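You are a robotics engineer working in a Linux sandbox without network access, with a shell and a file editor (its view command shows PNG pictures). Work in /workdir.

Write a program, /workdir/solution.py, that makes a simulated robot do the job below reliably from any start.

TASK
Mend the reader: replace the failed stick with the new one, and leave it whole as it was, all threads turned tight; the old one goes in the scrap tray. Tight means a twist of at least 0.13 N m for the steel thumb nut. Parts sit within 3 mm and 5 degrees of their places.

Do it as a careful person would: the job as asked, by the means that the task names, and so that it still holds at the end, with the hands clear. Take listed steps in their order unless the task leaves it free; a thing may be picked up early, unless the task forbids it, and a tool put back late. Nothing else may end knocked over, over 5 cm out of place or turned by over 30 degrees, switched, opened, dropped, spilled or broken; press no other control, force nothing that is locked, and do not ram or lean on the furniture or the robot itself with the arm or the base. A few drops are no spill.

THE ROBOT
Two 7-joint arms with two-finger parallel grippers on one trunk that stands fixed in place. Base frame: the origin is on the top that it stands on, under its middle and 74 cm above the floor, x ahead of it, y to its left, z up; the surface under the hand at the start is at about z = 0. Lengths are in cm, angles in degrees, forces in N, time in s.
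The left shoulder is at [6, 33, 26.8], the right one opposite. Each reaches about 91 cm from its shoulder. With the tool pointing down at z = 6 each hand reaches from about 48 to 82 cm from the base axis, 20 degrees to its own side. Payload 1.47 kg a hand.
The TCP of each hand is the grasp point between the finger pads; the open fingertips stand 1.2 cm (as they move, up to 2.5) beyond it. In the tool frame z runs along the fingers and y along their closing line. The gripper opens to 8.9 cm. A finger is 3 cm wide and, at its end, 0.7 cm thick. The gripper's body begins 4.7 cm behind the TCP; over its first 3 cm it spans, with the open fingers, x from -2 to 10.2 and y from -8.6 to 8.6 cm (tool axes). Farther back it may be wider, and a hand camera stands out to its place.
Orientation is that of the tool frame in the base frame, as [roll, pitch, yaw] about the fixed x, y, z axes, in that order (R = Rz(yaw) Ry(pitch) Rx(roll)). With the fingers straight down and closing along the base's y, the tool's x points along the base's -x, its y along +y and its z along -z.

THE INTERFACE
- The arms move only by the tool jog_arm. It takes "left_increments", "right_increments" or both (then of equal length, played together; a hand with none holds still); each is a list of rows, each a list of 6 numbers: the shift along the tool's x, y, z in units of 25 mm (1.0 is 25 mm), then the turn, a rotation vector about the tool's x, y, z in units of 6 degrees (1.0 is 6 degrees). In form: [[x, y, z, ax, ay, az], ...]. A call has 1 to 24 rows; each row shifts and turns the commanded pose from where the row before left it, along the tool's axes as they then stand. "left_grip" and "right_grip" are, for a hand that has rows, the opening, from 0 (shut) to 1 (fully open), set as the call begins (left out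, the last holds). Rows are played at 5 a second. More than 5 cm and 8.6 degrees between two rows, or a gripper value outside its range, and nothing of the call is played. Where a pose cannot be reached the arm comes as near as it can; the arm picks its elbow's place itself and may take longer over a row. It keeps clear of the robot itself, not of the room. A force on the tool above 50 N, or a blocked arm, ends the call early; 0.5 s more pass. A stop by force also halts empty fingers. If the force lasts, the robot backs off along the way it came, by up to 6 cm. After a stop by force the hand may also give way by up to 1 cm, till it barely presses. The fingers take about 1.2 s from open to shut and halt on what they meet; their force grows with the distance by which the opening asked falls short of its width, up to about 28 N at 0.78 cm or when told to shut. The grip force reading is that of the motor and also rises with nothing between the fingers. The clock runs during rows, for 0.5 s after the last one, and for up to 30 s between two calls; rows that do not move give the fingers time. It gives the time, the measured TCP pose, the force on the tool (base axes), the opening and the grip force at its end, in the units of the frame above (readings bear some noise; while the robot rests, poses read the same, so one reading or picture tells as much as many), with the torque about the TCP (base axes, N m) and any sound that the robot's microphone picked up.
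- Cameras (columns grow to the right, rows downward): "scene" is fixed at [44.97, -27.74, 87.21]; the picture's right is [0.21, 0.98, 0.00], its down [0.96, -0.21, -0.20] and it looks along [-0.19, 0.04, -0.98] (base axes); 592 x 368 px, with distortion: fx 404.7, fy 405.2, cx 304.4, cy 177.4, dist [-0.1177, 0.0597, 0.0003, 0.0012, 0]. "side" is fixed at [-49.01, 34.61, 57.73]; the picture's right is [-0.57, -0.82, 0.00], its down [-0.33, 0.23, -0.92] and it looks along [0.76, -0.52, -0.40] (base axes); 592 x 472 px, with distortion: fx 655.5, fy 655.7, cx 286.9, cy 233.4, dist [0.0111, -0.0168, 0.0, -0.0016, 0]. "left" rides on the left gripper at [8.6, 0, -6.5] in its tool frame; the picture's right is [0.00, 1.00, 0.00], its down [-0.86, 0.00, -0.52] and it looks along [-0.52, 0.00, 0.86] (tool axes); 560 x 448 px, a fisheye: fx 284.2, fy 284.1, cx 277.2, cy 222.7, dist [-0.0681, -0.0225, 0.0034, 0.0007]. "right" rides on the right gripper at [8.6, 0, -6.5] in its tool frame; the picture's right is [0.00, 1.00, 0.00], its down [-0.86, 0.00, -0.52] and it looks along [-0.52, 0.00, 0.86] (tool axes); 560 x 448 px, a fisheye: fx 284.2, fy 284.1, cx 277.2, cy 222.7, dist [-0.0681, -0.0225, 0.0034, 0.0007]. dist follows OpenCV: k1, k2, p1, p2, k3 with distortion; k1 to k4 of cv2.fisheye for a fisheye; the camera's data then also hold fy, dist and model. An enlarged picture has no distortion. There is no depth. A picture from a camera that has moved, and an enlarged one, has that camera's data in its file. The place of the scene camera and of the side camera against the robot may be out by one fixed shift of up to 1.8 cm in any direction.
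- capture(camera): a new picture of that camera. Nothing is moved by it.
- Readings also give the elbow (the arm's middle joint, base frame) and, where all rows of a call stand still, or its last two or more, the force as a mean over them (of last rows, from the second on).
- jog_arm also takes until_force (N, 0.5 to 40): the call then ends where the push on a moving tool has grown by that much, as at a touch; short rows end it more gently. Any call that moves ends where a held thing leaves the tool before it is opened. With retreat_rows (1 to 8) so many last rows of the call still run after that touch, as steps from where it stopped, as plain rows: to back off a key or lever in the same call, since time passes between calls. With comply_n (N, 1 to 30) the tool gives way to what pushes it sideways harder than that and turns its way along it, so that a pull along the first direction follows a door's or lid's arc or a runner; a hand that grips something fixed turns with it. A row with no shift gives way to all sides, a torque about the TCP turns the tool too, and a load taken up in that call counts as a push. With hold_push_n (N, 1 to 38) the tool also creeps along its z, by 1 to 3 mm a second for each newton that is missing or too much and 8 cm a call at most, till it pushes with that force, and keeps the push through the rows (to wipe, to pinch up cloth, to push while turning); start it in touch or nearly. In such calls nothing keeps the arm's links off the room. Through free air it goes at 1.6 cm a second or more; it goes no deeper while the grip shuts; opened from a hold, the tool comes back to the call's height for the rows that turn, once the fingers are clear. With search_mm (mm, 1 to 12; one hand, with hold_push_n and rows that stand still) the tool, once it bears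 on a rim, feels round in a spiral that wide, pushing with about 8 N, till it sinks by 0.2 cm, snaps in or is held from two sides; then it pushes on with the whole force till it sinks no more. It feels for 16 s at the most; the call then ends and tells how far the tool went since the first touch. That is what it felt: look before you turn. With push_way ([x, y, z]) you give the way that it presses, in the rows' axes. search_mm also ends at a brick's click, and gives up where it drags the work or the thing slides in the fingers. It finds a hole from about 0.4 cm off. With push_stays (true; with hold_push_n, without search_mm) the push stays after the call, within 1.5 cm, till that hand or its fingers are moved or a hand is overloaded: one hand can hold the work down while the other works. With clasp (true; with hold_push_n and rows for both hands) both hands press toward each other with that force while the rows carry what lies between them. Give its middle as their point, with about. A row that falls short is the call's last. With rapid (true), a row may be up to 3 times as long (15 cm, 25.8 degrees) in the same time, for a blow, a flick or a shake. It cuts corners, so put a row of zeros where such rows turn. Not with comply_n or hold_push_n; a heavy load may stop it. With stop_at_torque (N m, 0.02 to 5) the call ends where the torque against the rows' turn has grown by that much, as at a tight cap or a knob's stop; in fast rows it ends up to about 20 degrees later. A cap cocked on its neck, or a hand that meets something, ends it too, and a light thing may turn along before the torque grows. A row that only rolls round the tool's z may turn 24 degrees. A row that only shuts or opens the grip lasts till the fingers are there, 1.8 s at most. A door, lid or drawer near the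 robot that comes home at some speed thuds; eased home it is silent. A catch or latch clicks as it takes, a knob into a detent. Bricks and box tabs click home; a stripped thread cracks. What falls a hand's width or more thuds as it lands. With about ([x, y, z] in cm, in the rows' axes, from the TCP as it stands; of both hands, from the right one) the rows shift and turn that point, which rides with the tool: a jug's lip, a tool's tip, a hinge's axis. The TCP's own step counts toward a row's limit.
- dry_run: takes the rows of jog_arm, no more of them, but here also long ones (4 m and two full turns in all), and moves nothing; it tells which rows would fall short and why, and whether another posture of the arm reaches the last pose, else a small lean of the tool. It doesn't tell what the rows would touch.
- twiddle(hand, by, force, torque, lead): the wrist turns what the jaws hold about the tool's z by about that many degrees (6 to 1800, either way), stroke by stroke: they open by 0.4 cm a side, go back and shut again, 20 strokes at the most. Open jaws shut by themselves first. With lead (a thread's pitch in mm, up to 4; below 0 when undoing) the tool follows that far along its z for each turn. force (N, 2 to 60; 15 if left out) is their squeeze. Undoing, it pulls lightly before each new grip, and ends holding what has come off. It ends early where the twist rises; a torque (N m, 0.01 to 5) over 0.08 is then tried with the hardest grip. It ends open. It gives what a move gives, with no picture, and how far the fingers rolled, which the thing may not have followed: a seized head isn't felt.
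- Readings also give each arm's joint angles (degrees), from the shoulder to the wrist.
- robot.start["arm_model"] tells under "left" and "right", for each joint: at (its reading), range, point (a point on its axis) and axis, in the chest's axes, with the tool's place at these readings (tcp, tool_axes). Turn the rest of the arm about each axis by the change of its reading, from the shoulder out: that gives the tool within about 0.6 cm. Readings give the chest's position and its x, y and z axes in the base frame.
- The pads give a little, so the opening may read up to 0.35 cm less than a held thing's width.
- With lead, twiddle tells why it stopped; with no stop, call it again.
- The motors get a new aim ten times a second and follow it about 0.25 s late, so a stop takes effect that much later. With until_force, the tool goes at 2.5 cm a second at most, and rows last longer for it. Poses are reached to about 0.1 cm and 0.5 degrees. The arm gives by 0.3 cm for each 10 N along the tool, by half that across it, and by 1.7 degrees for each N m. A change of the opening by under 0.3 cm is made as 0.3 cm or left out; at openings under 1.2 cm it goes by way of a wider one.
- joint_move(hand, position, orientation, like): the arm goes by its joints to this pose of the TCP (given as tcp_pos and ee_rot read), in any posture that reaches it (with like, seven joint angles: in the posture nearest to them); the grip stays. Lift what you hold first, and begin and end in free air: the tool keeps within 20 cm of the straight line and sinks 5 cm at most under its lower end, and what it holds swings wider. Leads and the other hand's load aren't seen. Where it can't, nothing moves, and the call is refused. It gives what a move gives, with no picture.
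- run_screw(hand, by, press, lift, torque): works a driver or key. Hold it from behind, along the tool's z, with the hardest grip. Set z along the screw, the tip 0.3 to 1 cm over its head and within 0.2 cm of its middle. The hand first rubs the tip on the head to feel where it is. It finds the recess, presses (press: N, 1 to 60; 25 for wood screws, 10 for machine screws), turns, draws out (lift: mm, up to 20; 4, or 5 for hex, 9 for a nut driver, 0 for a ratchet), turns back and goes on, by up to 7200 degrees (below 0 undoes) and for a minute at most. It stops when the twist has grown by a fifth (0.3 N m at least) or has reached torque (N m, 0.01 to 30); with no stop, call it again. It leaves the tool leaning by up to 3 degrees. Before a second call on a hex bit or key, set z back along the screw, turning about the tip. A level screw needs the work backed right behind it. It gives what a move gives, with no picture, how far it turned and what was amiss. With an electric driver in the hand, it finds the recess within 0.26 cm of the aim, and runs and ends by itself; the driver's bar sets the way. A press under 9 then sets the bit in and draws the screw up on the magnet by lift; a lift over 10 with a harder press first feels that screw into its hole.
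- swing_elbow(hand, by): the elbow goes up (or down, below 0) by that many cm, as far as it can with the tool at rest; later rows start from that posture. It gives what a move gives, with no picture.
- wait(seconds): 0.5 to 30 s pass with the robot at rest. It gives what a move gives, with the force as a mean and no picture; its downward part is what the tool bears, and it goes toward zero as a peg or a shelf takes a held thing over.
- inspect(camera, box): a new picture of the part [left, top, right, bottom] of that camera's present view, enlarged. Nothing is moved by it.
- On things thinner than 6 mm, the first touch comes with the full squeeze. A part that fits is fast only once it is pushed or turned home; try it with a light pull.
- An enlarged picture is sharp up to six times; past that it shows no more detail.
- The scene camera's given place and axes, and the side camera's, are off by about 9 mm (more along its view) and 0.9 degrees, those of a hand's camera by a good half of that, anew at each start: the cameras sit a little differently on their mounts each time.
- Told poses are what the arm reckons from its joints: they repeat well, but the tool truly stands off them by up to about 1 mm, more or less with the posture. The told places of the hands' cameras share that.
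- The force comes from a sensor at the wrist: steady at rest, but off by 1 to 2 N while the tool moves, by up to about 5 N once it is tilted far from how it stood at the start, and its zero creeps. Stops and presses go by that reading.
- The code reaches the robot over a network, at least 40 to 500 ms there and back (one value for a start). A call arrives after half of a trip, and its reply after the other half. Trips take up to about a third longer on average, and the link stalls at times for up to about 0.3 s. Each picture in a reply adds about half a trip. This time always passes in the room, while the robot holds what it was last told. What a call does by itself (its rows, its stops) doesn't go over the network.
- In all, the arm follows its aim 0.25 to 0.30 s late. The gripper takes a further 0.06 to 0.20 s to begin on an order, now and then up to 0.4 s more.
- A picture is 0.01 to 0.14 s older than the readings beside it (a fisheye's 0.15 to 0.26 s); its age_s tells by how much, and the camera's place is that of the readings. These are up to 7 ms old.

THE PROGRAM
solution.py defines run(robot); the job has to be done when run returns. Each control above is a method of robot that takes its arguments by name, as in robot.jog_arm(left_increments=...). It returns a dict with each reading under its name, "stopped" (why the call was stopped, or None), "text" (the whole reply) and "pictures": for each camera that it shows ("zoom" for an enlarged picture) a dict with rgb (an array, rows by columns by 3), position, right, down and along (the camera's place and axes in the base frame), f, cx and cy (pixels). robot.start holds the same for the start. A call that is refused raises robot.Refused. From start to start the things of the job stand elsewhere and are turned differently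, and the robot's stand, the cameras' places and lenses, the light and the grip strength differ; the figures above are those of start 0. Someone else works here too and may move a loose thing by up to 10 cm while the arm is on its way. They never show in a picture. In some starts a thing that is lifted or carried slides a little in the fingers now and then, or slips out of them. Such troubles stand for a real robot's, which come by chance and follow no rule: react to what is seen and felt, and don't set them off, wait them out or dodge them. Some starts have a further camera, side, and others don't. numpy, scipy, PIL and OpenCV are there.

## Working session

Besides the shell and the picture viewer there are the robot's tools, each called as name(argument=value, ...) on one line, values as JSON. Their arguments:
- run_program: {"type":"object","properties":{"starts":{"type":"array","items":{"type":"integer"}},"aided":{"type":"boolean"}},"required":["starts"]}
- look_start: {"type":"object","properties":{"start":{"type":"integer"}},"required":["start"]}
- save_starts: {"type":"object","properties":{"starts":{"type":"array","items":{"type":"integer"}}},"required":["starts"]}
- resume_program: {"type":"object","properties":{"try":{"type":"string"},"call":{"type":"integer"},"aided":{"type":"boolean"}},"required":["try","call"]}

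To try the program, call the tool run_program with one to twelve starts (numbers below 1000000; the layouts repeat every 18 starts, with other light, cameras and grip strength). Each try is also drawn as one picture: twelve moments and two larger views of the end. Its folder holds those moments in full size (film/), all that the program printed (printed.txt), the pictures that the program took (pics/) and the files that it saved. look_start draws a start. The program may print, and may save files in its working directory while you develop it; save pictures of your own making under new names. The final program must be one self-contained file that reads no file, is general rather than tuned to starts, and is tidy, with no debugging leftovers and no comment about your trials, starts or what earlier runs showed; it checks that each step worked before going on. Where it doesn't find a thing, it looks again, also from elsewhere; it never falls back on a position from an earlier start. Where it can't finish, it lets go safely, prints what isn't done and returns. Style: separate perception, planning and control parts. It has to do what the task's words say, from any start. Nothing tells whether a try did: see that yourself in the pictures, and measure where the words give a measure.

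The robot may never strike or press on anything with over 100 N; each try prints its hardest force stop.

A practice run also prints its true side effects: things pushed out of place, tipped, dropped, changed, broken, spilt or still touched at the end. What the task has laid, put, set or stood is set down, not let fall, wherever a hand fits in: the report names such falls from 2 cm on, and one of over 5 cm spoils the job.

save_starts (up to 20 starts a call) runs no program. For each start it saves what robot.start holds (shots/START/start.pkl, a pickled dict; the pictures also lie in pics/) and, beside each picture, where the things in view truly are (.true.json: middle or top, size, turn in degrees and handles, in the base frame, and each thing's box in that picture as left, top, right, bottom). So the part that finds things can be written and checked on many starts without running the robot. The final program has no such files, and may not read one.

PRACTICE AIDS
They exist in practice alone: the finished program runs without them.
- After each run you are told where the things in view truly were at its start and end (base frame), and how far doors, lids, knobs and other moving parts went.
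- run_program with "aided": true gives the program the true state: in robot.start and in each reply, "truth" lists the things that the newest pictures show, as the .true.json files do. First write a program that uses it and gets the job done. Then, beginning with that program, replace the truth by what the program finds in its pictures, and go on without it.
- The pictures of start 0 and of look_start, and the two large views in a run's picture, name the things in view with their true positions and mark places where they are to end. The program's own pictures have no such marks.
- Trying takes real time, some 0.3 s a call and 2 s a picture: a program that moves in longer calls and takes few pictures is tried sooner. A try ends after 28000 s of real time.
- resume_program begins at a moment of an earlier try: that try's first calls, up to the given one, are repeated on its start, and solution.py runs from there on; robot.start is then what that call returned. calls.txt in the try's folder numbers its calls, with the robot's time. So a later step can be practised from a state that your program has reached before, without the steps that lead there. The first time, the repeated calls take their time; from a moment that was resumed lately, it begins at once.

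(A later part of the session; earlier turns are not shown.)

```bash
cd /workdir && cat src/25_search.py src/27_world.py
```

```text
def ramp(values, low, high):
    return np.clip((values - low) / (high - low), 0, 1)


def likeness(colours, name):
    """How well an array of RGB values, rows by columns by 3, has the named colour."""
    hue, saturation, value = cv2.split(cv2.cvtColor(colours.astype(np.float32) / 255, cv2.COLOR_RGB2HSV))
    if name == "dark":
        return ramp(value, 0.5, 0.35) * ramp(saturation * value, 0.2, 0.12)
    if name == "grey":
        return ramp(saturation, 0.35, 0.2) * ramp(value, 0.1, 0.2)
    middle, spread, least = {"blue": (220, 18, 0.42), "red": (358, 14, 0.3), "copper": (24, 12, 0.26),
                             "green": (140, 28, 0.22), "yellow": (48, 12, 0.3)}[name]
    return ramp(np.abs(wrap(hue - middle)), spread + 8, spread) * ramp(saturation, least - 0.08, least + 0.08)


def colour_match(view, shape, pose, others=()):
    """How well the shape's spots that are in view have their colours, from 0 to 1."""
    solids = [solid.moved(pose) for solid in shape.solids] + list(others)
    scores = {}
    for colour, spots in shape.spots.items():
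        points = carry(pose, spots + [0, 0, 0.02])
        points = points[view.sees(points, solids)]
        if len(points):
            scores[colour] = likeness(view.colours(view.project(points)[None]), colour)[0]
    limits = [0.35 + np.mean(scores.get(colour, 0)) for colour in shape.telltales]
    return min([np.concatenate(list(scores.values())).mean() if scores else 0.4] + limits)


class Grid:
    """A lattice of places on a level plane; rows run along y and columns along x."""

    def __init__(self, low, high, step):
        self.low, self.step = np.array(low[:2], float), step
        self.xs, self.ys = (np.arange(low[k], high[k], step) for k in (0, 1))
        self.shape = len(self.ys), len(self.xs)

    def points(self, z=0.0):
        x, y = np.meshgrid(self.xs, self.ys)
        return np.dstack([x, y, np.full(x.shape, z)])

    def cells(self, points):
        return (points[..., :2] - self.low) / self.step

    def read(self, values, points):
        cells = np.rint(self.cells(points)).astype(int)
        return values[np.clip(cells[..., 1], 0, self.shape[0] - 1), np.clip(cells[..., 0], 0, self.shape[1] - 1)]

    def fill(self, values, points, value):
        """Sets the cells under the points' convex hull."""
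        hull = cv2.convexHull(np.rint(16 * self.cells(points)).astype(np.int32))
        cv2.fillConvexPoly(values, hull, float(value), shift=4)

    def disc(self, radius):
        size = 2 * int(round(radius / self.step)) + 1
        return cv2.getStructuringElement(cv2.MORPH_ELLIPSE, (size, size))

    def grown(self, values, radius):
        return cv2.dilate(values.astype(np.float32), self.disc(radius))

    def closed(self, mask, radius):
        return cv2.morphologyEx(mask.astype(np.uint8), cv2.MORPH_CLOSE, self.disc(radius),
                                borderType=cv2.BORDER_REPLICATE) > 0

    def picture(self, view, z):
        """The view's colours on the plane at this height, and where the view shows that plane."""
        points = self.points(z)
        seen = view.sees(points.reshape(-1, 3)).reshape(self.shape)
        return view.colours(view.project(points)), seen


Sighting = collections.namedtuple("Sighting", "rating pose")


def best_of(sightings):
    return max(sightings, key=lambda sighting: sighting.rating)


def imprint(view, shape, pose, face):
    """A shape as the view casts it on the plane at height face: its edges (place, angle) and spots (colour, place)."""
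    def cast(points):
        return (view.eye + (points - view.eye) * (face - view.eye[2]) / (points[:, 2:] - view.eye[2]))[:, :2]

    def shown(points):
        hidden = [solid.hides(points, carry(inverse(pose), view.eye)) for solid in shape.solids]
        return (np.abs(carry(pose, points)[:, 2] - face) < 0.7) & ~np.any(hidden, 0)

    points, tangents, _ = shape.edges_for(carry(inverse(pose), view.eye))
    chosen = np.flatnonzero(shown(points))
    chosen = chosen[np.linspace(0, len(chosen) - 1, min(len(chosen), 70)).astype(int)]
    places = cast(carry(pose, points[chosen]))
    along = cast(carry(pose, points[chosen] + 0.01 * tangents[chosen])) - places
    spots = [(colour, place) for colour, spots in shape.spots.items()
             for place in cast(carry(pose, spots[shown(spots + [0, 0, 0.02])]))]
    return list(zip(places, np.arctan2(along[:, 0], -along[:, 1]))), spots


def search(view, shape, middle, reach, rest=UPRIGHT):
    """The three likeliest sightings of a shape within reach, which rests like this but for its place and yaw."""
    step = 0.1 if shape.radius < 2 else 0.2 if shape.radius < 6 else 0.3
    margin, middle = int((shape.radius + 2) / step), np.array(middle[:2])
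    grid = Grid(middle - reach - margin * step, middle + reach + margin * step, step)
    face = carry(rest, [(0, 0, 0), (0, 0, shape.face)])[:, 2].max()
    colours, seen = grid.picture(view, face)
    dx, dy = (cv2.Sobel(colours, cv2.CV_32F, *order, scale=1 / 8) for order in ((1, 0), (0, 1)))
    energy = (dx * dx + dy * dy).mean(2) + 1e-6
    gain = seen / energy * np.sqrt(energy) / (np.sqrt(energy) + 4)
    doubled = [cv2.GaussianBlur((gain * part.mean(2)).astype(np.float32), (0, 0), 0.8)
               for part in (dx * dx - dy * dy, 2 * dx * dy)]
    tints = {name: (likeness(colours, name) * seen).astype(np.float32) for name in shape.spots}
    rows, columns = grid.shape[0] - 2 * margin, grid.shape[1] - 2 * margin

    def window(values, place):
        column, row = np.clip(np.rint((place - middle) / step).astype(int), -margin, margin) + margin
        return values[row:row + rows, column:column + columns]

    best, best_yaw = np.full((rows, columns), -9.0), np.zeros((rows, columns))
    repeat = max(shape.repeat, 1) if abs(rest[2, 2]) > 0.5 else 360
    for yaw in np.arange(0, repeat, 4 if shape.radius > 6 else 8 if shape.radius > 2 else 15):
        edges, spots = imprint(view, shape, flat(*middle, 0, yaw) @ rest, face)
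        score = np.zeros((rows, columns), np.float32)
        for place, angle in edges:
            score += window(doubled[0], place) * np.float32(np.cos(2 * angle) / len(edges))
            score += window(doubled[1], place) * np.float32(np.sin(2 * angle) / len(edges))
        for name, place in spots:
            score += window(tints[name], place) * np.float32(0.6 / len(spots))
        best_yaw[score > best] = yaw
        best = np.maximum(best, score)
    sightings = []
    for _ in range(3):
        row, column = np.unravel_index(best.argmax(), best.shape)
        pose = flat(grid.xs[column + margin], grid.ys[row + margin], 0, best_yaw[row, column])
        sightings.append(Sighting(best[row, column], pose @ rest))
        cv2.circle(best, (int(column), int(row)), int(2 / step), -9.0, -1)
    return sightings


def search_fallen(view, name, middle, reach, height_at):
    """The likeliest poses of a part that lies anyhow, on the table or on other things."""
    shape, poses = FALLEN_SHAPES[name], []
    for rest in rests_of(name):
        sightings = [sighting for level in (0, 1.2, 2.2, 3.2, 5)
                     for sighting in search(view, shape, middle, reach, raised(rest, level))
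                     if level < height_at(place_of(sighting.pose)) + 0.7]
        rays = []
        for rating, pose in sorted(sightings, key=lambda sighting: -sighting.rating):
            ray = unit(carry(pose, (0, 0, shape.face)) - view.eye)
            if rating > 0.3 and len(rays) < 4 and all(np.linalg.norm(ray - other) > 0.04 for other in rays):
                rays.append(ray)
                poses.append(pose)
    return poses


def rated(view, shape, guess, spans, slack, others):
    """Fits a shape near a guess; gives its rating, from 0 to 1, and its pose."""
    fit = fit_shape([view], shape, guess, spans, slack, others)
    colour = colour_match(view, shape, fit.pose, others)
    return Sighting(fit.found * ramp(colour, 0.1, 0.7) * min(1, fit.seen / 0.08), fit.pose)


def best_fit(view, shape, guess, spans, slack, others):
    """The same, tried also where the shape's echoes may have led the fit astray."""
    slack, fine = np.maximum(spans, slack), np.minimum(spans, (0.15, 0.1, 0.15, 1.5, 1.5, 1))
    first = rated(view, shape, guess, spans, slack, others)
    return best_of([first] + [rated(view, shape, first.pose @ shift(x), fine, slack, others) for x in shape.echoes])


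def identify(view, shape, guess, others=(), slack=(0, 0, 0, 0, 0, 0)):
    """Fits a shape at a rough pose, and the other way round if that is clearly better."""
    spans = (0.8, 0.8, 0, 0, 0, 5 if shape.repeat else 0)
    sighting = best_fit(view, shape, guess, spans, slack, others)
    if shape.repeat == 360:
        reverse = guess @ shift(shape.points[:, 0].min() + shape.points[:, 0].max()) @ turn(z=180)
        reverse = best_fit(view, shape, reverse, spans, slack, others)
        if reverse.rating > 1.1 * sighting.rating:
            return reverse
    return sighting


def fit_fallen(views, shape, guess, others, random):
    """Fits a shape in all six steps, by drawing poses about the best so far; rates it by the worst view."""
    fits = []
    for _ in range(3):
        pose, ray = guess, np.r_[unit(place_of(guess) - views[0].eye) @ guess[:3, :3], 0, 0, 0]
        spread = np.diag(np.square([0.25 + 0.06 * shape.radius, 0.3, 0.3, 10, 10, 6])) + np.outer(ray, ray)
        for _ in range(10):
            steps = random.multivariate_normal(np.zeros(6), spread, 4000)
            reach = 2 * np.hypot(steps[:, :3].std(0).max(), np.radians(steps[:, 3:].std(0).max()) * shape.radius)
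            scores = edge_scores(outlines_near(views, shape, pose, reach), pose, steps, 0.25)
            elite = steps[np.argsort(-scores)[:60]]
            pose, spread = nudge(pose, elite.mean(0)), 1.3 * np.cov(elite.T)
        pose = fit_shape(views, shape, pose, np.zeros(6), (0.2, 0.2, 0.2, 3, 3, 3)).pose
        slack = (0.05, 0.05, 0.05, 0.5, 0.5, 0.5)
        fits.append(Sighting(min(rated(view, shape, pose, np.zeros(6), slack, others).rating for view in views), pose))
    return best_of(fits)


def near(name, first, second, distance, angle):
    """Whether two poses of a part are alike, but for turns that don't show."""
    change = inverse(first) @ second
    repeat = SHAPES[name].repeat
    spin = abs(wrap(yaw_of(change) * 360 / repeat)) * repeat / 360 if repeat else 0
    return np.linalg.norm(place_of(change)) < distance and max(lean_of(change), spin) < angle


def around(pose, x, y, top):
    """The corners of a box that stands about a pose."""
    return carry(pose, list(itertools.product((-x, x), (-y, y), (0, top))))


def frame_of(shape, pose, margin):
    """Points that frame a shape with a margin."""
    corners = carry(pose, shape.corners())
    return np.vstack([corners + [x, y, 0] for x, y in polygon(0, 0, margin, 8)])


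Place = collections.namedtuple("Place", "parent offset cost", defaults=[0.0])    # where a part may be put


class World:
    """Where everything is.  Each thing stands on the table or rides on another thing or a hand."""

    def __init__(self):
        self.places = {}

    def put(self, name, pose, parent=None):
        """Notes a thing's pose, given in its parent's frame if it has one."""
        self.places[name] = parent, pose

    def move(self, name, pose):
        """Notes a thing's pose in the base frame; it keeps its parent."""
        parent = self.parent(name)
        self.put(name, pose if parent is None else inverse(self.pose(parent)) @ pose, parent)

    def at(self, place):
        parent, offset = place[:2]
        return offset if parent is None else self.pose(parent) @ offset

    def pose(self, name):
        return self.at(self.places[name])

    def knows(self, name):
        return name in self.places and (self.parent(name) is None or self.knows(self.parent(name)))

    def parent(self, name):
        return self.places[name][0]

    def offset(self, name):
        return self.places[name][1]

    def riders(self, name):
        return [rider for rider, (parent, _) in self.places.items() if parent == name]

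    def root(self, name):
        parent = self.parent(name)
        return name if parent is None else self.root(parent)

    def things(self, without=()):
        return [name for name in self.places if name in SHAPES and name not in without and self.knows(name)]

    def shape(self, name):
        """A thing's shape together with all that rides on it."""
        whole = copy.deepcopy(SHAPES[name])
        for rider in self.riders(name):
            whole.add(SHAPES[rider], self.offset(rider))
        return whole

    def solids(self, without=()):
        return [solid.moved(self.pose(name)) for name in self.things(without) for solid in SHAPES[name].solids]


class Floor:
    """A map of the table from above: where it is bare and how high the other things may stand."""

    SLOPE, LOW_THINGS, TALL_THINGS = 2.6, 11.5, 27.0

    def __init__(self):
        self.grid = Grid((-12, -85), (80, 60), 0.4)
        self.forget()

    def forget(self):
        self.known = np.zeros(self.grid.shape, bool)
        self.clutter = np.zeros(self.grid.shape, bool)
        self.heights = np.zeros(self.grid.shape, np.float32)

    def update(self, view, world):
        """Takes in what an overhead view shows of the table between the known things."""
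        grid = self.grid
        colours, seen = grid.picture(view, 0.0)
        hidden = np.zeros(grid.shape, np.uint8)
        for name in world.things():
            corners = carry(world.pose(name), SHAPES[name].corners())
            cast = view.eye + (corners - view.eye) * view.eye[2] / (view.eye[2] - corners[:, 2:])
            grid.fill(hidden, np.vstack([corners, cast]), 1)
        seen &= grid.grown(hidden, 1.6) == 0
        near = seen & (np.linalg.norm(grid.points() - place_of(world.pose("reader")), axis=2) < 22)
        if near.sum() < 500:
            return
        marked, bright = self.marks(colours, near)
        filled = grid.closed(marked & seen, 8) & bright & seen      # blank paper between printed marks
        closed = grid.closed(marked & seen | filled, 2.8)
        self.clutter[seen] = closed[seen]
        self.known |= seen
        paper = cv2.GaussianBlur(filled.astype(np.float32), (0, 0), 3.5 / grid.step) > 0.5
        limit = np.where(grid.grown(paper, 4) > 0, self.TALL_THINGS, self.LOW_THINGS)
        heights = np.minimum(self.clutter * (1.5 + self.SLOPE * self.depth(self.clutter)), limit)
        self.heights[seen] = heights[seen]

    def marks(self, colours, near):
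        """Which cells look like neither table nor mat, and which are bright."""
        logs = np.log(colours + 12)
        warmth, greenness = logs[..., 0] - logs[..., 2], logs[..., 1] - logs[..., [0, 2]].mean(2)
        warmth = warmth - np.percentile(warmth[near], 55)
        greenness = greenness - np.median(greenness[near])
        light = logs.mean(2) - np.percentile(logs.mean(2)[near], 35)
        strokes = cv2.morphologyEx(light.astype(np.float32), cv2.MORPH_BLACKHAT, self.grid.disc(1.2))
        marked = (warmth > 0.2) | (warmth < -0.62) | (np.abs(greenness) > 0.12) | (light < -0.8) | (strokes > 0.17)
        return marked, (light > 0.1) & (np.abs(warmth) < 0.2)

    def least_known(self, middle):
        """Places about the middle, those first near which the most is unseen."""
        places = Grid(middle - 30, middle + 31, 15).points().reshape(-1, 3)
        distances = np.linalg.norm(places - middle, axis=1)
        unseen = self.grid.read(cv2.blur((~self.known).astype(np.float32), (45, 45)), places)
        return [places[k] for k in np.argsort(distances / 60 - np.sqrt(np.maximum(unseen, 0))) if distances[k] < 35]

    def block(self, points):
        """Notes that something stands under these points."""
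        layer = np.zeros(self.grid.shape, np.float32)
        self.grid.fill(layer, points, 1)
        self.clutter |= layer > 0

    def depth(self, mask):
        """How far each cell lies inside the mask."""
        return self.grid.step * cv2.distanceTransform(mask.astype(np.uint8), cv2.DIST_L2, 5)

    def terrain(self, world, without=()):
        """The height of all that stands on the table."""
        heights = self.heights.copy()
        for name in world.things(without):
            if world.root(name) not in HANDS:
                corners, layer = carry(world.pose(name), SHAPES[name].corners()), np.zeros_like(heights)
                self.grid.fill(layer, corners, corners[:, 2].max())
                heights = np.maximum(heights, layer)
        return heights
```

```bash
cd /workdir && cat src/30_arms.py src/33_planner.py
```

```text
# ======================================================================================
# Planning
# ======================================================================================

# The robot as spheres.  Arm: (joint, {joint: cm along its axis}, radius).  Others: (x, y, z, radius).
COLUMN = [(0, {0: -24}, 6.3), (0, {0: -16}, 5.3), (0, {0: -8}, 5.6)]
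UPPER_ARM = [(0, {}, 5.3), (0, {1: 7.5}, 5.3), (0, {1: 7.5, 2: 10}, 5.3), (0, {2: 12}, 5.3), (0, {2: 20}, 5.0)]
FOREARM = [(2, {}, 5.0), (3, {}, 5.0), (3, {3: -6.5}, 5.0), (4, {4: -34, 3: -5}, 5.0), (4, {4: -29}, 5.0),
           (4, {4: -22}, 4.7), (4, {4: -15}, 4.7), (4, {4: -8, 5: -5}, 4.0)]
WRIST = [(4, {5: -6.5}, 4.5), (4, {}, 4.7), (6, {6: -9}, 4.5), (6, {6: -3}, 4.3)]
HAND = np.array([(0, 0, -11, 5.3), (0, 0, -5.5, 5.5), (0, 0, 0, 2.5), (9.3, 0, -8.6, 2.8), (-4.5, 0, -10.6, 2.8)])
MAST = np.array([(0, 0, 4, 5.5), (4.5, 0, 9.3, 3.5), (-7, 0, 9.3, 4.5)]
                + [(-0.22 * (z - 10), 0, z, 2.8) for z in range(12, 66, 5)] + [(-12, 0, 74, 12)])
HAND_BODY = np.unique(np.vstack([box_edges(box, 2.5) for box in hand_boxes(4.0)[4:-1]]), axis=0)


def gaps(first, second):
    """The least gap between two sets of spheres (..., n, 4) and (..., m, 4)."""
    first, second = first[..., :, None, :], second[..., None, :, :]
    between_middles = np.linalg.norm(first[..., :3] - second[..., :3], axis=-1)
    return (between_middles - first[..., 3] - second[..., 3]).min((-1, -2))


def tightness(room, enough, none):
    """A cost that is 0 with enough room, 1 with none, and grows on from there."""
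    return np.maximum((enough - room) / (enough - none), 0) ** 2


class Chain:
    """An arm's kinematics, for many postures (n, 7) at once."""

    def __init__(self, model, chest):
        self.at, (self.low, self.high) = np.array(model["at"]), np.array(model["range"]).T
        self.points = np.array(model["point"]) + chest
        self.axes = unit(np.array(model["axis"]))
        self.side = np.sign(self.axes[0, 2])    # one arm is the other's mirror image
        self.tool = shift(*(np.array(model["tcp"]) + chest))
        self.tool[:3, :3] = Rotation.from_matrix(np.transpose(model["tool_axes"])).as_matrix()
        self.shoulder = self.points[0]

    def forward(self, joints):
        """The tool poses, and a point and an axis for each joint."""
        pose = np.tile(np.eye(4), (len(joints), 1, 1))
        points, axes = [], []
        for point, axis, angles in zip(self.points, self.axes, np.radians(joints - self.at).T):
            points.append(pose[:, :3, :3] @ point + pose[:, :3, 3])
            axes.append(pose[:, :3, :3] @ axis)
            cross = np.cross(np.eye(3), axis)
            link = np.tile(np.eye(4), (len(joints), 1, 1))
            link[:, :3, :3] += np.multiply.outer(np.sin(angles), cross)
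            link[:, :3, :3] += np.multiply.outer(1 - np.cos(angles), cross @ cross)
            link[:, :3, 3] = point - link[:, :3, :3] @ point
            pose = pose @ link
        return pose @ self.tool, np.stack(points, 1), np.stack(axes, 1)

    @staticmethod
    def jacobian(tools, points, axes):
        return np.concatenate([np.cross(axes, tools[:, None, :3, 3] - points) / 25, axes], 2).transpose(0, 2, 1)

    def solve(self, joints, goals, steps, free=False):
        """Moves the postures toward the goals; also gives how far they miss, in cm.

        free: the joints may pass their limits on the way, as when a posture is sought afresh.
        """
        for step in range(steps + 1):
            tools, points, axes = self.forward(joints)
            turns = Rotation.from_matrix(goals[:, :3, :3] @ tools[:, :3, :3].transpose(0, 2, 1)).as_rotvec()
            errors = np.c_[(goals[:, :3, 3] - tools[:, :3, 3]) / 25, turns]
            if step == steps:
                return joints, 25 * np.linalg.norm(errors, axis=1)
            rates = self.jacobian(tools, points, axes)
            if not free:
                rates = rates * ramp(np.minimum(joints - self.low, self.high - joints), -3, 12)[:, None] ** 0.5
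            square = rates @ rates.transpose(0, 2, 1) + 1e-3 * np.eye(6)
            change = np.degrees(rates.transpose(0, 2, 1) @ np.linalg.solve(square, errors[..., None]))[..., 0]
            joints = joints + change * np.minimum(1, 35 / (np.abs(change).max(1, keepdims=True) + 1e-9))
            joints = wrap(joints - 2) + 2 if free else np.clip(joints, self.low, self.high)

    def seeds(self, goals, count, random):
        """Postures, elbow up, from which to seek each goal: (goals, count, 7)."""
        bearing = np.degrees(np.arctan2(*(goals[:, 1::-1, 3] - self.shoulder[1::-1]).T))
        seeds = random.uniform([-50, -30, -70, 60, -175, -40, -175], [50, 60, 70, 165, 175, 110, 175],
                               (len(goals), count, 7))
        seeds[:, ::2, 4] /= 4
        seeds[..., 0] += self.side * bearing[:, None]
        return seeds

    def spheres(self, tools, points, axes):
        arm = [np.c_[points[:, joint] + sum(self.side * length * axes[:, k] for k, length in along.items()),
                     np.full(len(tools), radius)] for joint, along, radius in COLUMN + UPPER_ARM + FOREARM + WRIST]
        hand = [np.c_[tools[:, :3, :3] @ sphere[:3] + tools[:, :3, 3], np.full(len(tools), sphere[3])]
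                for sphere in HAND]
        return np.stack(arm + hand, 1)

    def body(self, joints):
        return self.spheres(*self.forward(np.array([joints], float)))[0]


def sweeps(shoulder, starts, goals, count):
    """Paths from starts to goals that arc about the shoulder: (2, n, count, 4, 4).

    The first set spins the tool the shorter way against the arm, the second the other way.
    """
    def polar(poses):
        x, y = (poses[:, :2, 3] - shoulder[:2]).T
        return np.c_[np.hypot(x, y), np.degrees(np.arctan2(y, x)), poses[:, 2, 3]]

    def heading(poses):
        return np.degrees(np.arctan2(poses[:, 1, 0], poses[:, 0, 0]))

    def about_z(angles):
        return Rotation.from_rotvec(np.outer(np.radians(angles), [0, 0, 1]))

    first, change = polar(starts), polar(goals) - polar(starts)
    short = wrap(heading(goals) - heading(starts) - change[:, 1])
    begin, end = Rotation.from_matrix(starts[:, :3, :3]), Rotation.from_matrix(goals[:, :3, :3])
    lean = ((about_z(change[:, 1] + short) * begin).inv() * end).as_rotvec()
    paths = np.tile(np.eye(4), (2, len(starts), count, 1, 1))
    for k, share in enumerate(np.linspace(0, 1, count)):
        radius, bearing, z = (first + share * change).T
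        paths[:, :, k, :3, 3] = np.c_[shoulder[0] + radius * np.cos(np.radians(bearing)),
                                      shoulder[1] + radius * np.sin(np.radians(bearing)), z]
        for way, spin in enumerate((short, short - np.where(short > 0, 360, -360))):
            rotation = about_z(share * (change[:, 1] + spin)) * begin * Rotation.from_rotvec(share * lean)
            paths[way, :, k, :3, :3] = rotation.as_matrix()
    return paths


def lifted(poses, height):
    """The poses, raised to this height where they are lower."""
    poses = np.array(poses)
    poses[..., 2, 3] = np.maximum(poses[..., 2, 3], height)
    return poses


def hand_gap(first, first_opening, second, second_opening):
    """The least distance between two hands, near enough."""
    def one_way(pose, opening, other, other_opening):
        points = carry(inverse(other) @ pose, hand_points(opening))
        return min(Solid.box(*box).distance(points).min() for box in hand_boxes(other_opening))

    return min(one_way(first, first_opening, second, second_opening),
               one_way(second, second_opening, first, first_opening))


class Planner:
    """Chooses hands, postures and paths.  A cost under 2 is easy, one over 10 is not to be tried."""

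    JUMP, IMPOSSIBLE = 3.0, 25.0    # the costs of a move by joints, and beyond which nothing is tried
    SAFE_HEIGHT = 34.0              # over everything on the table
    STRAY_HEIGHT = 2.4              # of a loose thing that may have been moved unseen

    def __init__(self, arms, world, floor):
        self.arms, self.world, self.floor = arms, world, floor
        self.random = np.random.default_rng(0)
        self.ground = self.wide_ground = None
        self.refresh()
        self.resting = {hand: arms[hand].chain.body(self.postures(hand, [self.rest_pose(hand)], MAST)[0][0])
                        for hand in HANDS}

    def refresh(self):
        terrain = self.floor.terrain(self.world)
        self.ground, self.wide_ground = self.floor.grid.grown(terrain, 0.8), self.floor.grid.grown(terrain, 4)

    def rest_pose(self, hand):
        """Behind the shoulder, where neither the arm nor its shoulder is in the way."""
        chain = self.arms[hand].chain
        return (shift(*chain.shoulder[:2], self.SAFE_HEIGHT) @ turn(z=-150 * chain.side) @ shift(33)
                @ pointing_down(0))

    def obstacles(self, hand, other_at_rest=True):
        other = self.arms[other_hand(hand)]
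        return np.vstack([MAST, self.resting[other.name] if other_at_rest else other.chain.body(other.joints)])

    def cost(self, hand, joints, obstacles, swing=0.0):
        """How awkward each posture is; swing is the roll that the wrist must have to spare."""
        chain, grid = self.arms[hand].chain, self.floor.grid
        tools, points, axes = chain.forward(joints)
        room = np.minimum(joints - chain.low, chain.high - joints)
        room[:, 6] -= swing
        rates = chain.jacobian(tools, points, axes)
        agility = np.sqrt(np.abs(np.linalg.eigvalsh(rates @ rates.transpose(0, 2, 1))[:, 0]))
        spheres = chain.spheres(tools, points, axes)
        trunk, moving = np.split(spheres, [len(COLUMN + UPPER_ARM)], 1)
        limb = moving[:, :-len(HAND)]
        body = np.einsum("nij,pj->npi", tools[:, :3, :3], HAND_BODY) + tools[:, None, :3, 3]
        over_ground = np.minimum((limb[..., 2] - limb[..., 3] - grid.read(self.wide_ground, limb)).min(1),
                                 (body[..., 2] - grid.read(self.ground, body)).min(1))
        return (2 * tightness(room, 20, 3).sum(1) + 10 * tightness(room, 4, 0).sum(1)
                + 2 * tightness(agility, 0.25, 0.08)
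                + 4 * tightness(gaps(spheres[:, len(COLUMN):], obstacles), 4, 0)
                + 4 * tightness(gaps(moving[:, len(FOREARM):], trunk), 4, 0)
                + 3 * tightness(over_ground, 2, -1)
                + 0.4 * (joints[:, 2] / 90) ** 2
                + 5 * ramp(np.abs(joints[:, 4]), 70, 120) + 4 * ramp(joints[:, 5], 18, -6))   # the wrist would flip

    def postures(self, hand, goals, obstacles, swing=0.0, count=20):
        """The best posture for each goal, and its cost."""
        chain, goals = self.arms[hand].chain, np.array(goals)
        seeds = chain.seeds(goals, count, self.random).reshape(-1, 7)
        joints, misses = chain.solve(seeds, np.repeat(goals, count, 0), 14, free=True)
        costs = (self.cost(hand, joints, obstacles, swing) + 100 * ramp(misses, 0.2, 1)).reshape(-1, count)
        best = costs.argmin(1)
        return joints.reshape(-1, count, 7)[np.arange(len(goals)), best], costs.min(1)

    def ease_of(self, tools):
        """The cost of each tool pose for the hand that reaches it better."""
        return np.min([self.postures(hand, tools, self.obstacles(hand))[1] for hand in HANDS], 0)

    def follow(self, hand, joints, paths, obstacles, swing=0.0):
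        """The cost of following each path (n, count, 4, 4) from each posture, and the postures at the end."""
        chain, worst = self.arms[hand].chain, np.zeros(len(joints))
        begin = self.cost(hand, joints, obstacles)
        for k in range(paths.shape[1]):
            joints, misses = chain.solve(joints, paths[:, k], 3)
            on_the_way = 0.6 * (self.cost(hand, joints, obstacles) - begin) + 100 * ramp(misses, 0.5, 1.5)
            worst = np.maximum(worst, on_the_way)
        return np.maximum(worst, self.cost(hand, joints, obstacles, swing)), joints

    def onward(self, hand, joints, starts, goals, swing=0.0):
        """The cost of going on from each start, in that posture, to its goal, over the low things."""
        paths = sweeps(self.arms[hand].chain.shoulder, lifted(starts, 10), lifted(goals, 10), 10)
        paths = np.concatenate([paths, np.broadcast_to(goals[:, None], (2, len(goals), 1, 4, 4))], 2)
        costs, _ = self.follow(hand, np.tile(joints, (2, 1)), np.concatenate(paths), self.obstacles(hand), swing)
        return costs.reshape(2, -1).min(0)

    def choose_visit(self, tools, hands=HANDS, swing=0.0, goals=None, goal_swing=0.0, extra=0.0):
        """The hand and the index of the best of these tool poses.

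        goals: for each tool pose, the tool poses one of which has to be reached next, with their costs.
        """
        self.refresh()
        tools, choices = np.array(tools), []
        for hand in hands:
            arm = self.arms[hand]
            joints, costs = self.postures(hand, tools, self.obstacles(hand), swing)
            costs = costs + extra + 0.6 * ramp(np.abs(joints - arm.joints).max(1), 30, 180)
            costs += 0.8 * (arm.at_rest and not self.arms[other_hand(hand)].at_rest)
            for index in np.argsort(costs)[:6]:
                later = 0.0
                if goals is not None and costs[index] < self.IMPOSSIBLE:
                    later = self.goal_costs(hand, joints[index], tools[index], *goals(index), goal_swing).min()
                choices.append((costs[index] + later, hand, index))
        cost, hand, index = min(choices)
        if cost > self.IMPOSSIBLE:
            raise Unreachable("no hand reaches there")
        return hand, index

    def goal_costs(self, hand, joints, start, goals, extra, swing):
        count = len(goals)
        costs = self.onward(hand, np.tile(joints, (count, 1)), np.tile(start, (count, 1, 1)), goals, swing)
        if costs.min() > 2 * self.JUMP:
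            costs = np.minimum(costs, self.postures(hand, goals, self.obstacles(hand), swing)[1] + 2 * self.JUMP)
        return costs + extra

    def choose_goal(self, hand, goals, extra=0.0, swing=0.0):
        """The index of the tool pose that this hand goes on to best."""
        self.refresh()
        arm = self.arms[hand]
        costs = self.goal_costs(hand, arm.joints, arm.pose, np.array(goals), extra, swing)
        if costs.min() > self.IMPOSSIBLE:
            raise Unreachable(f"the {hand} hand doesn't reach there")
        return costs.argmin()

    def choose_pair(self, holds, works):
        """The holding hand and the indices of the best pair among two lists of (pose, opening, cost)."""
        self.refresh()
        postures = {}
        for hand in HANDS:
            chain, column = self.arms[hand].chain, self.resting[other_hand(hand)][:len(COLUMN) + 1]
            for role, options in (("hold", holds), ("work", works)):
                joints, costs = self.postures(hand, [option[0] for option in options], np.vstack([MAST, column]))
                postures[hand, role] = chain.spheres(*chain.forward(joints)), costs + [o[2] for o in options]
        ranked = []
        for hand in HANDS:
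            (first, first_costs), (second, second_costs) = postures[hand, "hold"], postures[other_hand(hand), "work"]
            limb = -len(HAND)
            room = np.minimum(gaps(first[:, None, :limb], second[None]), gaps(first[:, None], second[None, :, :limb]))
            costs = first_costs[:, None] + second_costs[None] + 4 * tightness(room, 4, 0)
            ranked += [(cost, hand, *pair) for pair, cost in np.ndenumerate(costs)]
        best = (self.IMPOSSIBLE,)
        for cost, hand, hold, work in sorted(ranked):
            if cost >= best[0]:
                break
            gap = hand_gap(*holds[hold][:2], *works[work][:2])
            best = min(best, (cost + 6 * tightness(gap, 1.8, 0.7), hand, hold, work))
        if len(best) == 1:
            raise Failure("the hands can't work there together")
        return best[1:]

    def calibration_poses(self, hand, reader):
        """Five tool poses over the reader, spread in roll and place, that the hand reaches with ease."""
        self.refresh()
        outward = place_of(reader)[:2] - self.arms[hand].chain.shoulder[:2]
        reach = np.linalg.norm(outward)
        middle = place_of(reader)[:2] + outward / reach * np.clip(np.clip(reach, 34, 60) - reach, -8, 8)
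        pattern = [shift(y=aside) @ pointing_down(roll) for roll, aside in ((-60, 0), (-10, 6), (0, 0), (10, -6), (60, 0))]
        bearing = np.degrees(np.arctan2(outward[1], outward[0]))
        sets = np.array([[flat(*middle, 14, bearing + azimuth) @ pose for pose in pattern] for azimuth in (0, -45, 45)])
        costs = self.postures(hand, np.concatenate(sets), self.obstacles(hand))[1].reshape(len(sets), -1)
        return sets[(costs.max(1) + [0, 0.5, 0.5]).argmin()]

    def clear_height(self, hand, path):
        """The tool height at which the hand and its load pass over all things along the path."""
        points = [hand_points(self.arms[hand].opening)]
        for name in self.world.riders(hand):
            points += [carry(self.world.offset(name), points) for points in (SHAPES[name].points, SHAPES[name].corners())]
        points = np.einsum("nij,pj->npi", path[:, :3, :3], np.vstack(points))
        ground = np.maximum(self.floor.grid.read(self.ground, points + path[:, None, :3, 3]), self.STRAY_HEIGHT)
        return (ground - points[..., 2]).max() + 1.0

    def station(self, hand, pose):
        """An upright tool pose high over this one, at an easy distance from the shoulder."""
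        shoulder = self.arms[hand].chain.shoulder[:2]
        outward = pose[:2, 3] - shoulder
        place = shoulder + unit(outward) * np.clip(np.linalg.norm(outward), 30, 48)
        return shift(*place, self.SAFE_HEIGHT) @ pointing_down(yaw_of(pose))

    def approach(self, hand, goal, swing=0.0):
        """The station over a goal, the posture there that leads to the goal's best, and the cost of that."""
        obstacles, station = self.obstacles(hand, other_at_rest=False), self.station(hand, goal)
        posture, cost = self.postures(hand, [goal], obstacles, swing, count=60)
        way_up = sweeps(self.arms[hand].chain.shoulder, goal[None], station[None], 16)[0]
        return station, self.follow(hand, posture, way_up, obstacles)[1][0], cost[0]

    def route(self, hand, goal, then, swing=0.0):
        """The best path to the goal after which the pose `then` can follow, and its cost."""
        self.refresh()
        arm, shoulder = self.arms[hand], self.arms[hand].chain.shoulder
        arcs = []
        for way, direct in enumerate(sweeps(shoulder, arm.pose[None], goal[None], 50)[:, 0]):
            least = self.clear_height(hand, direct)
            arcs += [sweeps(shoulder, lifted([arm.pose], height), lifted([goal], height), 37)[way, 0]
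                     for height in (least, least + 10, self.SAFE_HEIGHT + 8)]
        paths = np.array([[*arc[::2], (arc[-1] + goal) / 2, goal, then] for arc in arcs])
        costs, _ = self.follow(hand, np.tile(arm.joints, (len(paths), 1)), paths,
                               self.obstacles(hand, other_at_rest=False), swing)
        costs += np.tile([0, 0.7, 1.4], 2) + np.repeat([0, 0.5], 3)
        arc = arcs[costs.argmin()]
        length, angle = np.sum([apart(*pair) for pair in zip(arc, arc[1:])], 0)
        rows = max(length / 3.2, angle / 7)
        arc = arc[::next((skip for skip in (36, 18, 12, 9, 6, 4, 3, 2) if 36 / skip >= rows), 1)]
        return [arc[0], *arc, arc[-1], goal], costs.min() + 8 * ramp(length, 60, 100)
```

```bash
cd /workdir && cat src/36_grasps.py src/40_arm.py
```

```text
Grasp = collections.namedtuple("Grasp", "height width opening back tilts")
NUT_GRASP = Grasp(height=0.33, width=2.1, opening=3.2, back=0.0, tilts=(0,))
STICK_GRASP = Grasp(height=0.18, width=2.2, opening=3.2, back=0.0, tilts=(0, -14, 14))
GRASPS = {"hood": Grasp(height=1.1, width=4.8, opening=6.2, back=0.0, tilts=(0, -18, 18)),
          "heat sink": Grasp(height=0.25, width=4.4, opening=6.0, back=0.0, tilts=(0, -14, 14)),
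          "plug": Grasp(height=0.22, width=1.47, opening=2.6, back=0.35, tilts=(0, -15, 15)),
          "first nut": NUT_GRASP, "second nut": NUT_GRASP, "old stick": STICK_GRASP, "new stick": STICK_GRASP}
FINGER_HALF_WIDTH = 1.5


def grasp_pose(grasp, azimuth, tilt):
    """The tool in a part's frame: jaws across the azimuth, the fingers' lowest corner at the grasp's height."""
    height = grasp.height + FINGER_HALF_WIDTH * np.sin(np.radians(abs(tilt)))
    return shift(-grasp.back, 0, height) @ pointing_down(azimuth, tilt) @ shift(z=-finger_reach(grasp.width))


def grasps_of(name, azimuths=(0, 180)):
    """The ways to hold a part, each with a cost."""
    grasp = GRASPS[name]
    return [(grasp_pose(grasp, azimuth, tilt), 1.0 * (tilt != 0) + abs(wrap(2 * azimuth)) / 100)
            for azimuth in azimuths for tilt in grasp.tilts]


def clear_of_table(tools, poses):
    """Whether each tool can bring its load to that pose, or near enough to let it go there."""
    def lowest(points):
        return (tools[:, 2, :3] @ points.T).min(1) + tools[:, 2, 3]

    return (lowest(HAND_BODY) > 0.8) & (lowest(finger_points(2.0)) > poses[:, 2, 3] - 1.15)


def fallen_grasps(name, pose, solids, random):
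    """The ways to hold a part that lies anyhow among these solids: (spin of the part, grasp, cost)."""
    grasp, shape = GRASPS[name], SHAPES[name]
    if shape.repeat:
        headings = list(itertools.product((0,), (0, 180), (0, -15, 15, -30, 30)))
    else:
        level = np.degrees(np.arctan2(pose[2, 1], pose[2, 0]))
        headings = list(itertools.product(level + np.arange(0, 360, 30), (0,), range(-180, 180, 15)))
    spots = np.array(list(itertools.product(np.linspace(-2.2, 2.2, 5) if shape.repeat else (0,),   # along the part
                                            (0, -1.1, 1.1), (0.55, 0.35, 0.2, 0))))     # across the pad, and up it
    spot_costs = 0.5 * np.abs(spots[:, :2]).sum(1) + 4 * tightness(spots[:, 2], 0.45, 0)
    waist, tip = shape.corners()[:, 2].max() / 2, finger_reach(grasp.width)
    fingers = np.vstack([finger_points(grasp.opening), finger_points(grasp.width)])
    fingers = fingers[fingers[:, 2] > tip - 3]

    def room(tools, points):
        points = np.einsum("nij,pj->npi", tools[:, :3, :3], points) + tools[:, None, :3, 3]
        return np.min([points[..., 2]] + [solid.distance(points) for solid in solids], axis=(0, 2))

    options = []
    for spin, azimuth, tilt in headings:
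        frame, heading = pose @ turn(z=spin), pointing_down(azimuth, tilt)
        lean, roll = 180 - lean_of(frame @ heading), abs(frame[2, 1])
        if lean < 66 and roll < 0.65:
            grasps = np.array([shift(along, 0, waist) @ heading @ shift(across, 0, up - tip) for along, across, up in spots])
            gaps = np.minimum(room(frame @ grasps, fingers), room(frame @ grasps, HAND_BODY) - 0.6)
            costs = spot_costs + 3 * tightness(gaps, 0.35, 0.05) + 100 * (gaps < 0.05) + random.uniform(0, 0.7, len(gaps))
            if costs.min() < 100:
                options.append((turn(z=spin), grasps[costs.argmin()],
                                costs.min() + lean / 60 + 2 * roll + abs(tilt) / 30 * bool(shape.repeat)))
    if not options:
        raise Failure(f"the fingers can't get at the {name} where it lies")
    return options


def presses(spot, sides, tilts):
    """Ways to put shut fingers on a spot of the reader, the wrist leaning to a side: (tool, opening, cost)."""
    tip = np.array([(x, y, finger_reach(0)) for x in (-FINGER_HALF_WIDTH, FINGER_HALF_WIDTH) for y in (-0.7, 0.7)])
    fingers, options = finger_points(0), []
    for side, tilt, azimuth in itertools.product(sides, tilts, range(0, 360, 45)):
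        pose = turn(z=side) @ turn(y=tilt) @ pointing_down(azimuth)
        corners = carry(pose, tip)
        lowest = corners[corners[:, 2] < corners[:, 2].min() + 0.01].mean(0)
        pose = shift(*(spot - lowest)) @ pose
        if min(solid.distance(carry(pose, fingers)).min() for solid in SHAPES["reader"].solids[1:]) > 0.25:
            options.append((pose, 0.0, (tilt - tilts[0]) / 30 + 0.4 * (azimuth % 90 != 0)))
    return options


def stick_presses():
    """Ways to hold the reader down by its stick, leaning away from the plug."""
    top = SEATS["old stick"][2, 3] + STICK_HEIGHT
    return [(pose, opening, cost + 0.6 * (x - 1.8)) for x in (1.8, 2.9)
            for pose, opening, cost in presses((x, 0, top), (-70, -35, 0, 35, 70), (18, 27, 36))]


def plate_presses():
    """Ways to hold the reader down by a corner of its plate, leaning away from the bay."""
    return [press for end, edge in itertools.product((-1, 1), (-1, 1))
            for press in presses((8.5 * end, 2.2 * edge, PLATE_TOP),
                                 edge * (90 - end * np.array([0, 45, 90])), (10, 20, 30))]


class Parking:
    """Finds places on the bare table for the parts that come off."""

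    def __init__(self, arms, world, floor):
        self.world, self.floor = world, floor
        self.shoulders = np.array([arm.chain.shoulder[:2] for arm in arms.values()])

    @staticmethod
    def footprint(name):
        reach = GRASPS[name].opening / 2 + 1.2
        fingers = box_edges(((-1.6, 1.6), (-reach, reach), (0, 0)), 1.5)
        corners = SHAPES[name].corners()
        body = box_edges([(low, high) for low, high in zip(corners.min(0), corners.max(0) * [1, 1, 0])], 1.5)
        return np.unique(np.vstack([fingers, body]), axis=0)

    def ranked(self, name, blocked):
        """All poses with room for the part, the best first, and their costs."""
        grid, reader = self.floor.grid, self.world.pose("reader")
        room = self.floor.depth(blocked == 0)
        places = Grid(place_of(reader) - 38, place_of(reader) + 38, 1.5).points().reshape(-1, 3)
        places = places[grid.read(room, places) > 2]
        reach = np.linalg.norm(places[:, None, :2] - self.shoulders, axis=2)
        far = (0.05 * np.linalg.norm(places - place_of(reader), axis=1)
               + 2 * (tightness(reach, 28, 20) + tightness(reach, 60, 70)).min(1))
        poses, costs = [], []
        for yaw in range(-180, 180, 15 if SHAPES[name].repeat else 60):
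            rotation = turn(z=yaw_of(reader) + yaw)
            gap = grid.read(room, places[:, None] + carry(rotation, self.footprint(name))).min(1)
            poses += [shift(*place) @ rotation for place in places[gap > 0.7]]
            costs += list((far + 2 * tightness(gap, 3, 0.7) + abs(yaw) / 300)[gap > 0.7])
        if not poses:
            raise Failure(f"there is no room to put the {name} down")
        order = np.argsort(costs)
        return np.array(poses)[order], np.array(costs)[order]

    def places(self, name, count=50):
        """A spread of good places for a part that leave room for the covers still to come off."""
        floor = self.floor
        blocked = (~floor.known | floor.clutter | (floor.terrain(self.world) > 0)).astype(np.float32)
        for later in ("heat sink", "hood"):
            if later != name and self.world.parent(later) == "reader":
                best = self.ranked(later, blocked)[0][0]
                floor.grid.fill(blocked, carry(best, 1.08 * SHAPES[later].corners()), 1)
        poses, costs = self.ranked(name, blocked)
        chosen, left = [], np.ones(len(poses), bool)
        while left.any() and len(chosen) < count:
            chosen.append(left.argmax())
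            offsets = poses - poses[chosen[-1]]
            left &= (np.linalg.norm(offsets[:, :2, 3], axis=1) > 5) | (np.linalg.norm(offsets[:, :2, 0], axis=1) > 0.7)
        return [Place(None, poses[k], costs[k]) for k in chosen]


# ======================================================================================
# Control
# ======================================================================================

STILL, UP = np.zeros(6), np.array([0.0, 0.0, 1.0])


class Arm:
    """One arm with its gripper and camera.

    pose is where the tool is read to be.  aim is where it was told to be, which is what rows start from;
    the two differ by the arm's give while it is strained by a push or pull.
    """

    ROW_UNITS, FULL_OPENING = np.array([2.5, 2.5, 2.5, 6, 6, 6]), 8.9

    def __init__(self, robot, name, world):
        self.robot, self.name, self.world = robot, name, world
        self.chain = Chain(robot.start["arm_model"][name], robot.start["chest position"])
        self.camera = Camera(robot, name)
        self.at_rest = self.strained = False
        self.read(robot.start)
        self.aim, self.free_force = self.pose, self.force
        self.mount = inverse(self.pose) @ self.camera.first.pose

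    def read(self, reply):
        self.pose = shift(*reply[f"{self.name}_tcp_pos"])
        self.pose[:3, :3] = Rotation.from_euler("xyz", reply[f"{self.name}_ee_rot"], degrees=True).as_matrix()
        self.joints = np.array(reply[f"{self.name}_joint angles"])
        self.force, self.torque = np.array(reply[f"{self.name}_force"]), np.array(reply[f"{self.name}_wrist_torque"])
        self.opening = reply[f"{self.name}_grip_width"]
        self.heard = reply.get("heard")
        self.world.put(self.name, self.pose)

    @property
    def load(self):
        """The name of the part in the fingers, if any."""
        return next(iter(self.world.riders(self.name)), None)

    def call(self, control, **arguments):
        try:
            reply = getattr(self.robot, control)(**arguments)
        except self.robot.Refused as refusal:
            raise Failure(f"the robot refused a move ({refusal})") from refusal
        self.read(reply)
        return reply["stopped"]

    def jog(self, steps, opening=None, **options):
        """Plays steps along the tool's axes; gives the reason if they were cut short."""
        options[f"{self.name}_increments"] = (np.array(steps) / self.ROW_UNITS).tolist()
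        if opening is not None:
            options[f"{self.name}_grip"] = float(np.clip(opening / self.FULL_OPENING, 0, 1))
        stopped = self.call("jog_arm", **options)
        self.track(functools.reduce(nudge, steps, self.aim), stopped)
        return stopped

    def track(self, aim, stopped):
        """Notes the aim after a move.  The tool stands a little off it by chance, so readings count in part."""
        if self.strained and not stopped:
            self.aim = aim
        elif not stopped and self.is_at(aim, 0.16, 0.8):
            self.aim = nudge(aim, 0.3 * between(aim, self.pose))
        else:
            self.aim = self.pose
        self.feel_load(stopped)

    def feel_load(self, stopped):
        """Raises Dropped if the fingers have closed where the load was."""
        name = self.load
        if name and stopped:
            self.call("wait", seconds=0.6)
        if name and abs(self.opening - GRASPS[name].width) > 0.4:
            pose = self.world.pose(name)
            self.world.put(name, flat(*place_of(pose)[:2], 0, yaw_of(pose)))
            self.strained = False
            self.grip(GRASPS[name].opening)
            raise Dropped(f"the {name} slipped out of the fingers")

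    def grip(self, opening):
        self.jog([STILL], opening)

    def glide(self, poses, pace=3.5, opening=None, **options):
        """Goes straight through the poses at so many cm a row; a pose given twice is a short halt."""
        steps, here = [], self.aim
        for pose in poses:
            distance, angle = apart(here, pose)
            count = int(max(distance / pace, angle / 7.5)) + 1
            way, rotation = (place_of(pose) - place_of(here)) / count, between(here, pose)[3:] / count
            for _ in range(count):
                steps.append(np.r_[way @ here[:3, :3], rotation])
                here = nudge(here, steps[-1])
        steps.append(STILL)
        for first in range(0, len(steps), 24):
            stopped = self.jog(steps[first:first + 24], opening, **options)
            if stopped:
                return stopped
        return None

    def is_at(self, pose, distance=0.6, angle=2.5):
        return bool(np.all(np.less(apart(self.pose, pose), (distance, angle))))

    def move(self, *poses, pace=3.5):
        """Goes through free air."""
        stopped = self.glide(poses, pace)
        if stopped or not self.is_at(poses[-1], 1.5, 5):
            raise Failure(f"the {self.name} arm did not get there ({stopped or 'out of reach'})")

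    def settle(self, pose):
        """Goes to a nearby pose and makes up for the small errors of the move."""
        for _ in range(3):
            if np.any(np.greater(apart(self.aim, pose), (0.035, 0.25))):
                self.move(pose, pace=1.5)

    def feel(self, pose, force, pace):
        """Goes toward a pose until it touches something; tells whether it did."""
        return self.glide([pose], pace, until_force=force) is not None

    def rise(self, height, pace=1.5):
        self.move(raised(self.aim, height), pace=pace)

    def jump(self, pose, posture):
        """Goes by the joints, which can change the arm's posture; tells whether the robot found a way."""
        angles = Rotation.from_matrix(pose[:3, :3]).as_euler("xyz", degrees=True)
        try:
            stopped = self.call("joint_move", hand=self.name, position=place_of(pose).tolist(),
                                orientation=angles.tolist(), like=np.asarray(posture).tolist())
        except Failure:
            return False
        self.track(pose, stopped)
        return not stopped

    def step_along(self, way, length):
        return np.r_[length * way @ self.pose[:3, :3], 0, 0, 0]

    @property
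    def push(self):
        """The force on the tool, less what was read when it was last known to be free."""
        return self.force - self.free_force

    def zero_force(self):
        self.free_force = self.force

    def urge(self, way, limit, travel):
        """Pushes or pulls bit by bit; true once it clicks or has come so far with little force."""
        start, self.strained = place_of(self.pose), True
        for _ in range(30):
            stopped = self.jog([self.step_along(way, 0.07)] * 2 + [STILL])
            resistance = -self.push @ way
            if self.heard:
                return True
            if stopped or resistance > limit or (place_of(self.pose) - start) @ way > travel:
                return not stopped and resistance < 4
        return False

    def bear(self, force):
        """Leans on what it touches until the tool bears this force; tells whether it does."""
        start, self.strained = place_of(self.pose), True
        for _ in range(14):
            surplus = self.push - force
            if np.linalg.norm(surplus) < 2.5:
                return True
            step = self.step_along(unit(surplus), min(0.013 * np.linalg.norm(surplus), 0.14))
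            if self.jog([step, step, STILL]) or np.linalg.norm(place_of(self.pose) - start) > 0.8:
                break
        return False

    def ease(self):
        """Takes the strain off the tool without moving it."""
        self.glide([self.pose], 0.3)
        self.strained = False

    def wiggle(self):
        """Circles on what it touches, pressing lightly, so that a part finds its hole."""
        pressed, self.strained = raised(self.aim, -0.2), True
        rings = np.vstack([polygon(0, 0, radius, 8) for radius in (0.15, 0.26)])
        self.glide([pressed] + [shift(x, y) @ pressed for x, y in rings] + [pressed])
        self.ease()


class Mover:
    """Brings the hands from place to place."""

    def __init__(self, robot):
        self.world, self.floor = World(), Floor()
        self.arms = {hand: Arm(robot, hand, self.world) for hand in HANDS}
        self.planner = Planner(self.arms, self.world, self.floor)

    def travel(self, arm, goal, then=None, swing=0.0):
        """Goes over all things to the goal, in a posture from which the pose `then` can follow."""
        then = goal if then is None else then
        arm.at_rest = False
        for attempt in range(3):
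            path, cost = self.planner.route(arm.name, goal, then, swing)
            station, posture, least = self.planner.approach(arm.name, then, swing)
            if attempt or cost > least + self.planner.JUMP * (2 if arm.load else 1):
                self.regroup(arm, station, posture)
                path, _ = self.planner.route(arm.name, goal, then, swing)
            if self.follow(arm, path):
                return
        raise Failure(f"the {arm.name} arm finds no way there")

    @staticmethod
    def follow(arm, path):
        if arm.is_at(path[-1], 0.15, 0.6):
            return True
        return not arm.glide(path, 2.2 if arm.load else 3.5) and arm.is_at(path[-1])

    def regroup(self, arm, station, posture):
        """Goes up, and by the joints to a posture high over the table."""
        above = self.planner.station(arm.name, arm.pose)
        self.follow(arm, self.planner.route(arm.name, above, above)[0])
        if not arm.jump(station, posture):
            arm.jump(*self.planner.approach(arm.name, above)[:2])
            if not arm.jump(station, posture):
                self.follow(arm, self.planner.route(arm.name, station, station)[0])
                arm.jump(station, posture)

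    def rest(self, arm):
        if not arm.at_rest:
            self.travel(arm, self.planner.rest_pose(arm.name))
            arm.at_rest = True

    def use(self, hand):
        """Gets the other arm out of the way."""
        self.rest(self.arms[other_hand(hand)])
        return self.arms[hand]

    def hover_over(self, place, height, azimuths=range(0, 360, 45)):
        """Brings an empty hand over a place, its camera toward one of the azimuths; gives its arm."""
        tools = [shift(*place[:2], height) @ pointing_down(azimuth) for azimuth in azimuths]
        hand, index = self.planner.choose_visit(tools, [hand for hand in HANDS if not self.arms[hand].load])
        arm = self.use(hand)
        self.travel(arm, tools[index])
        return arm
```

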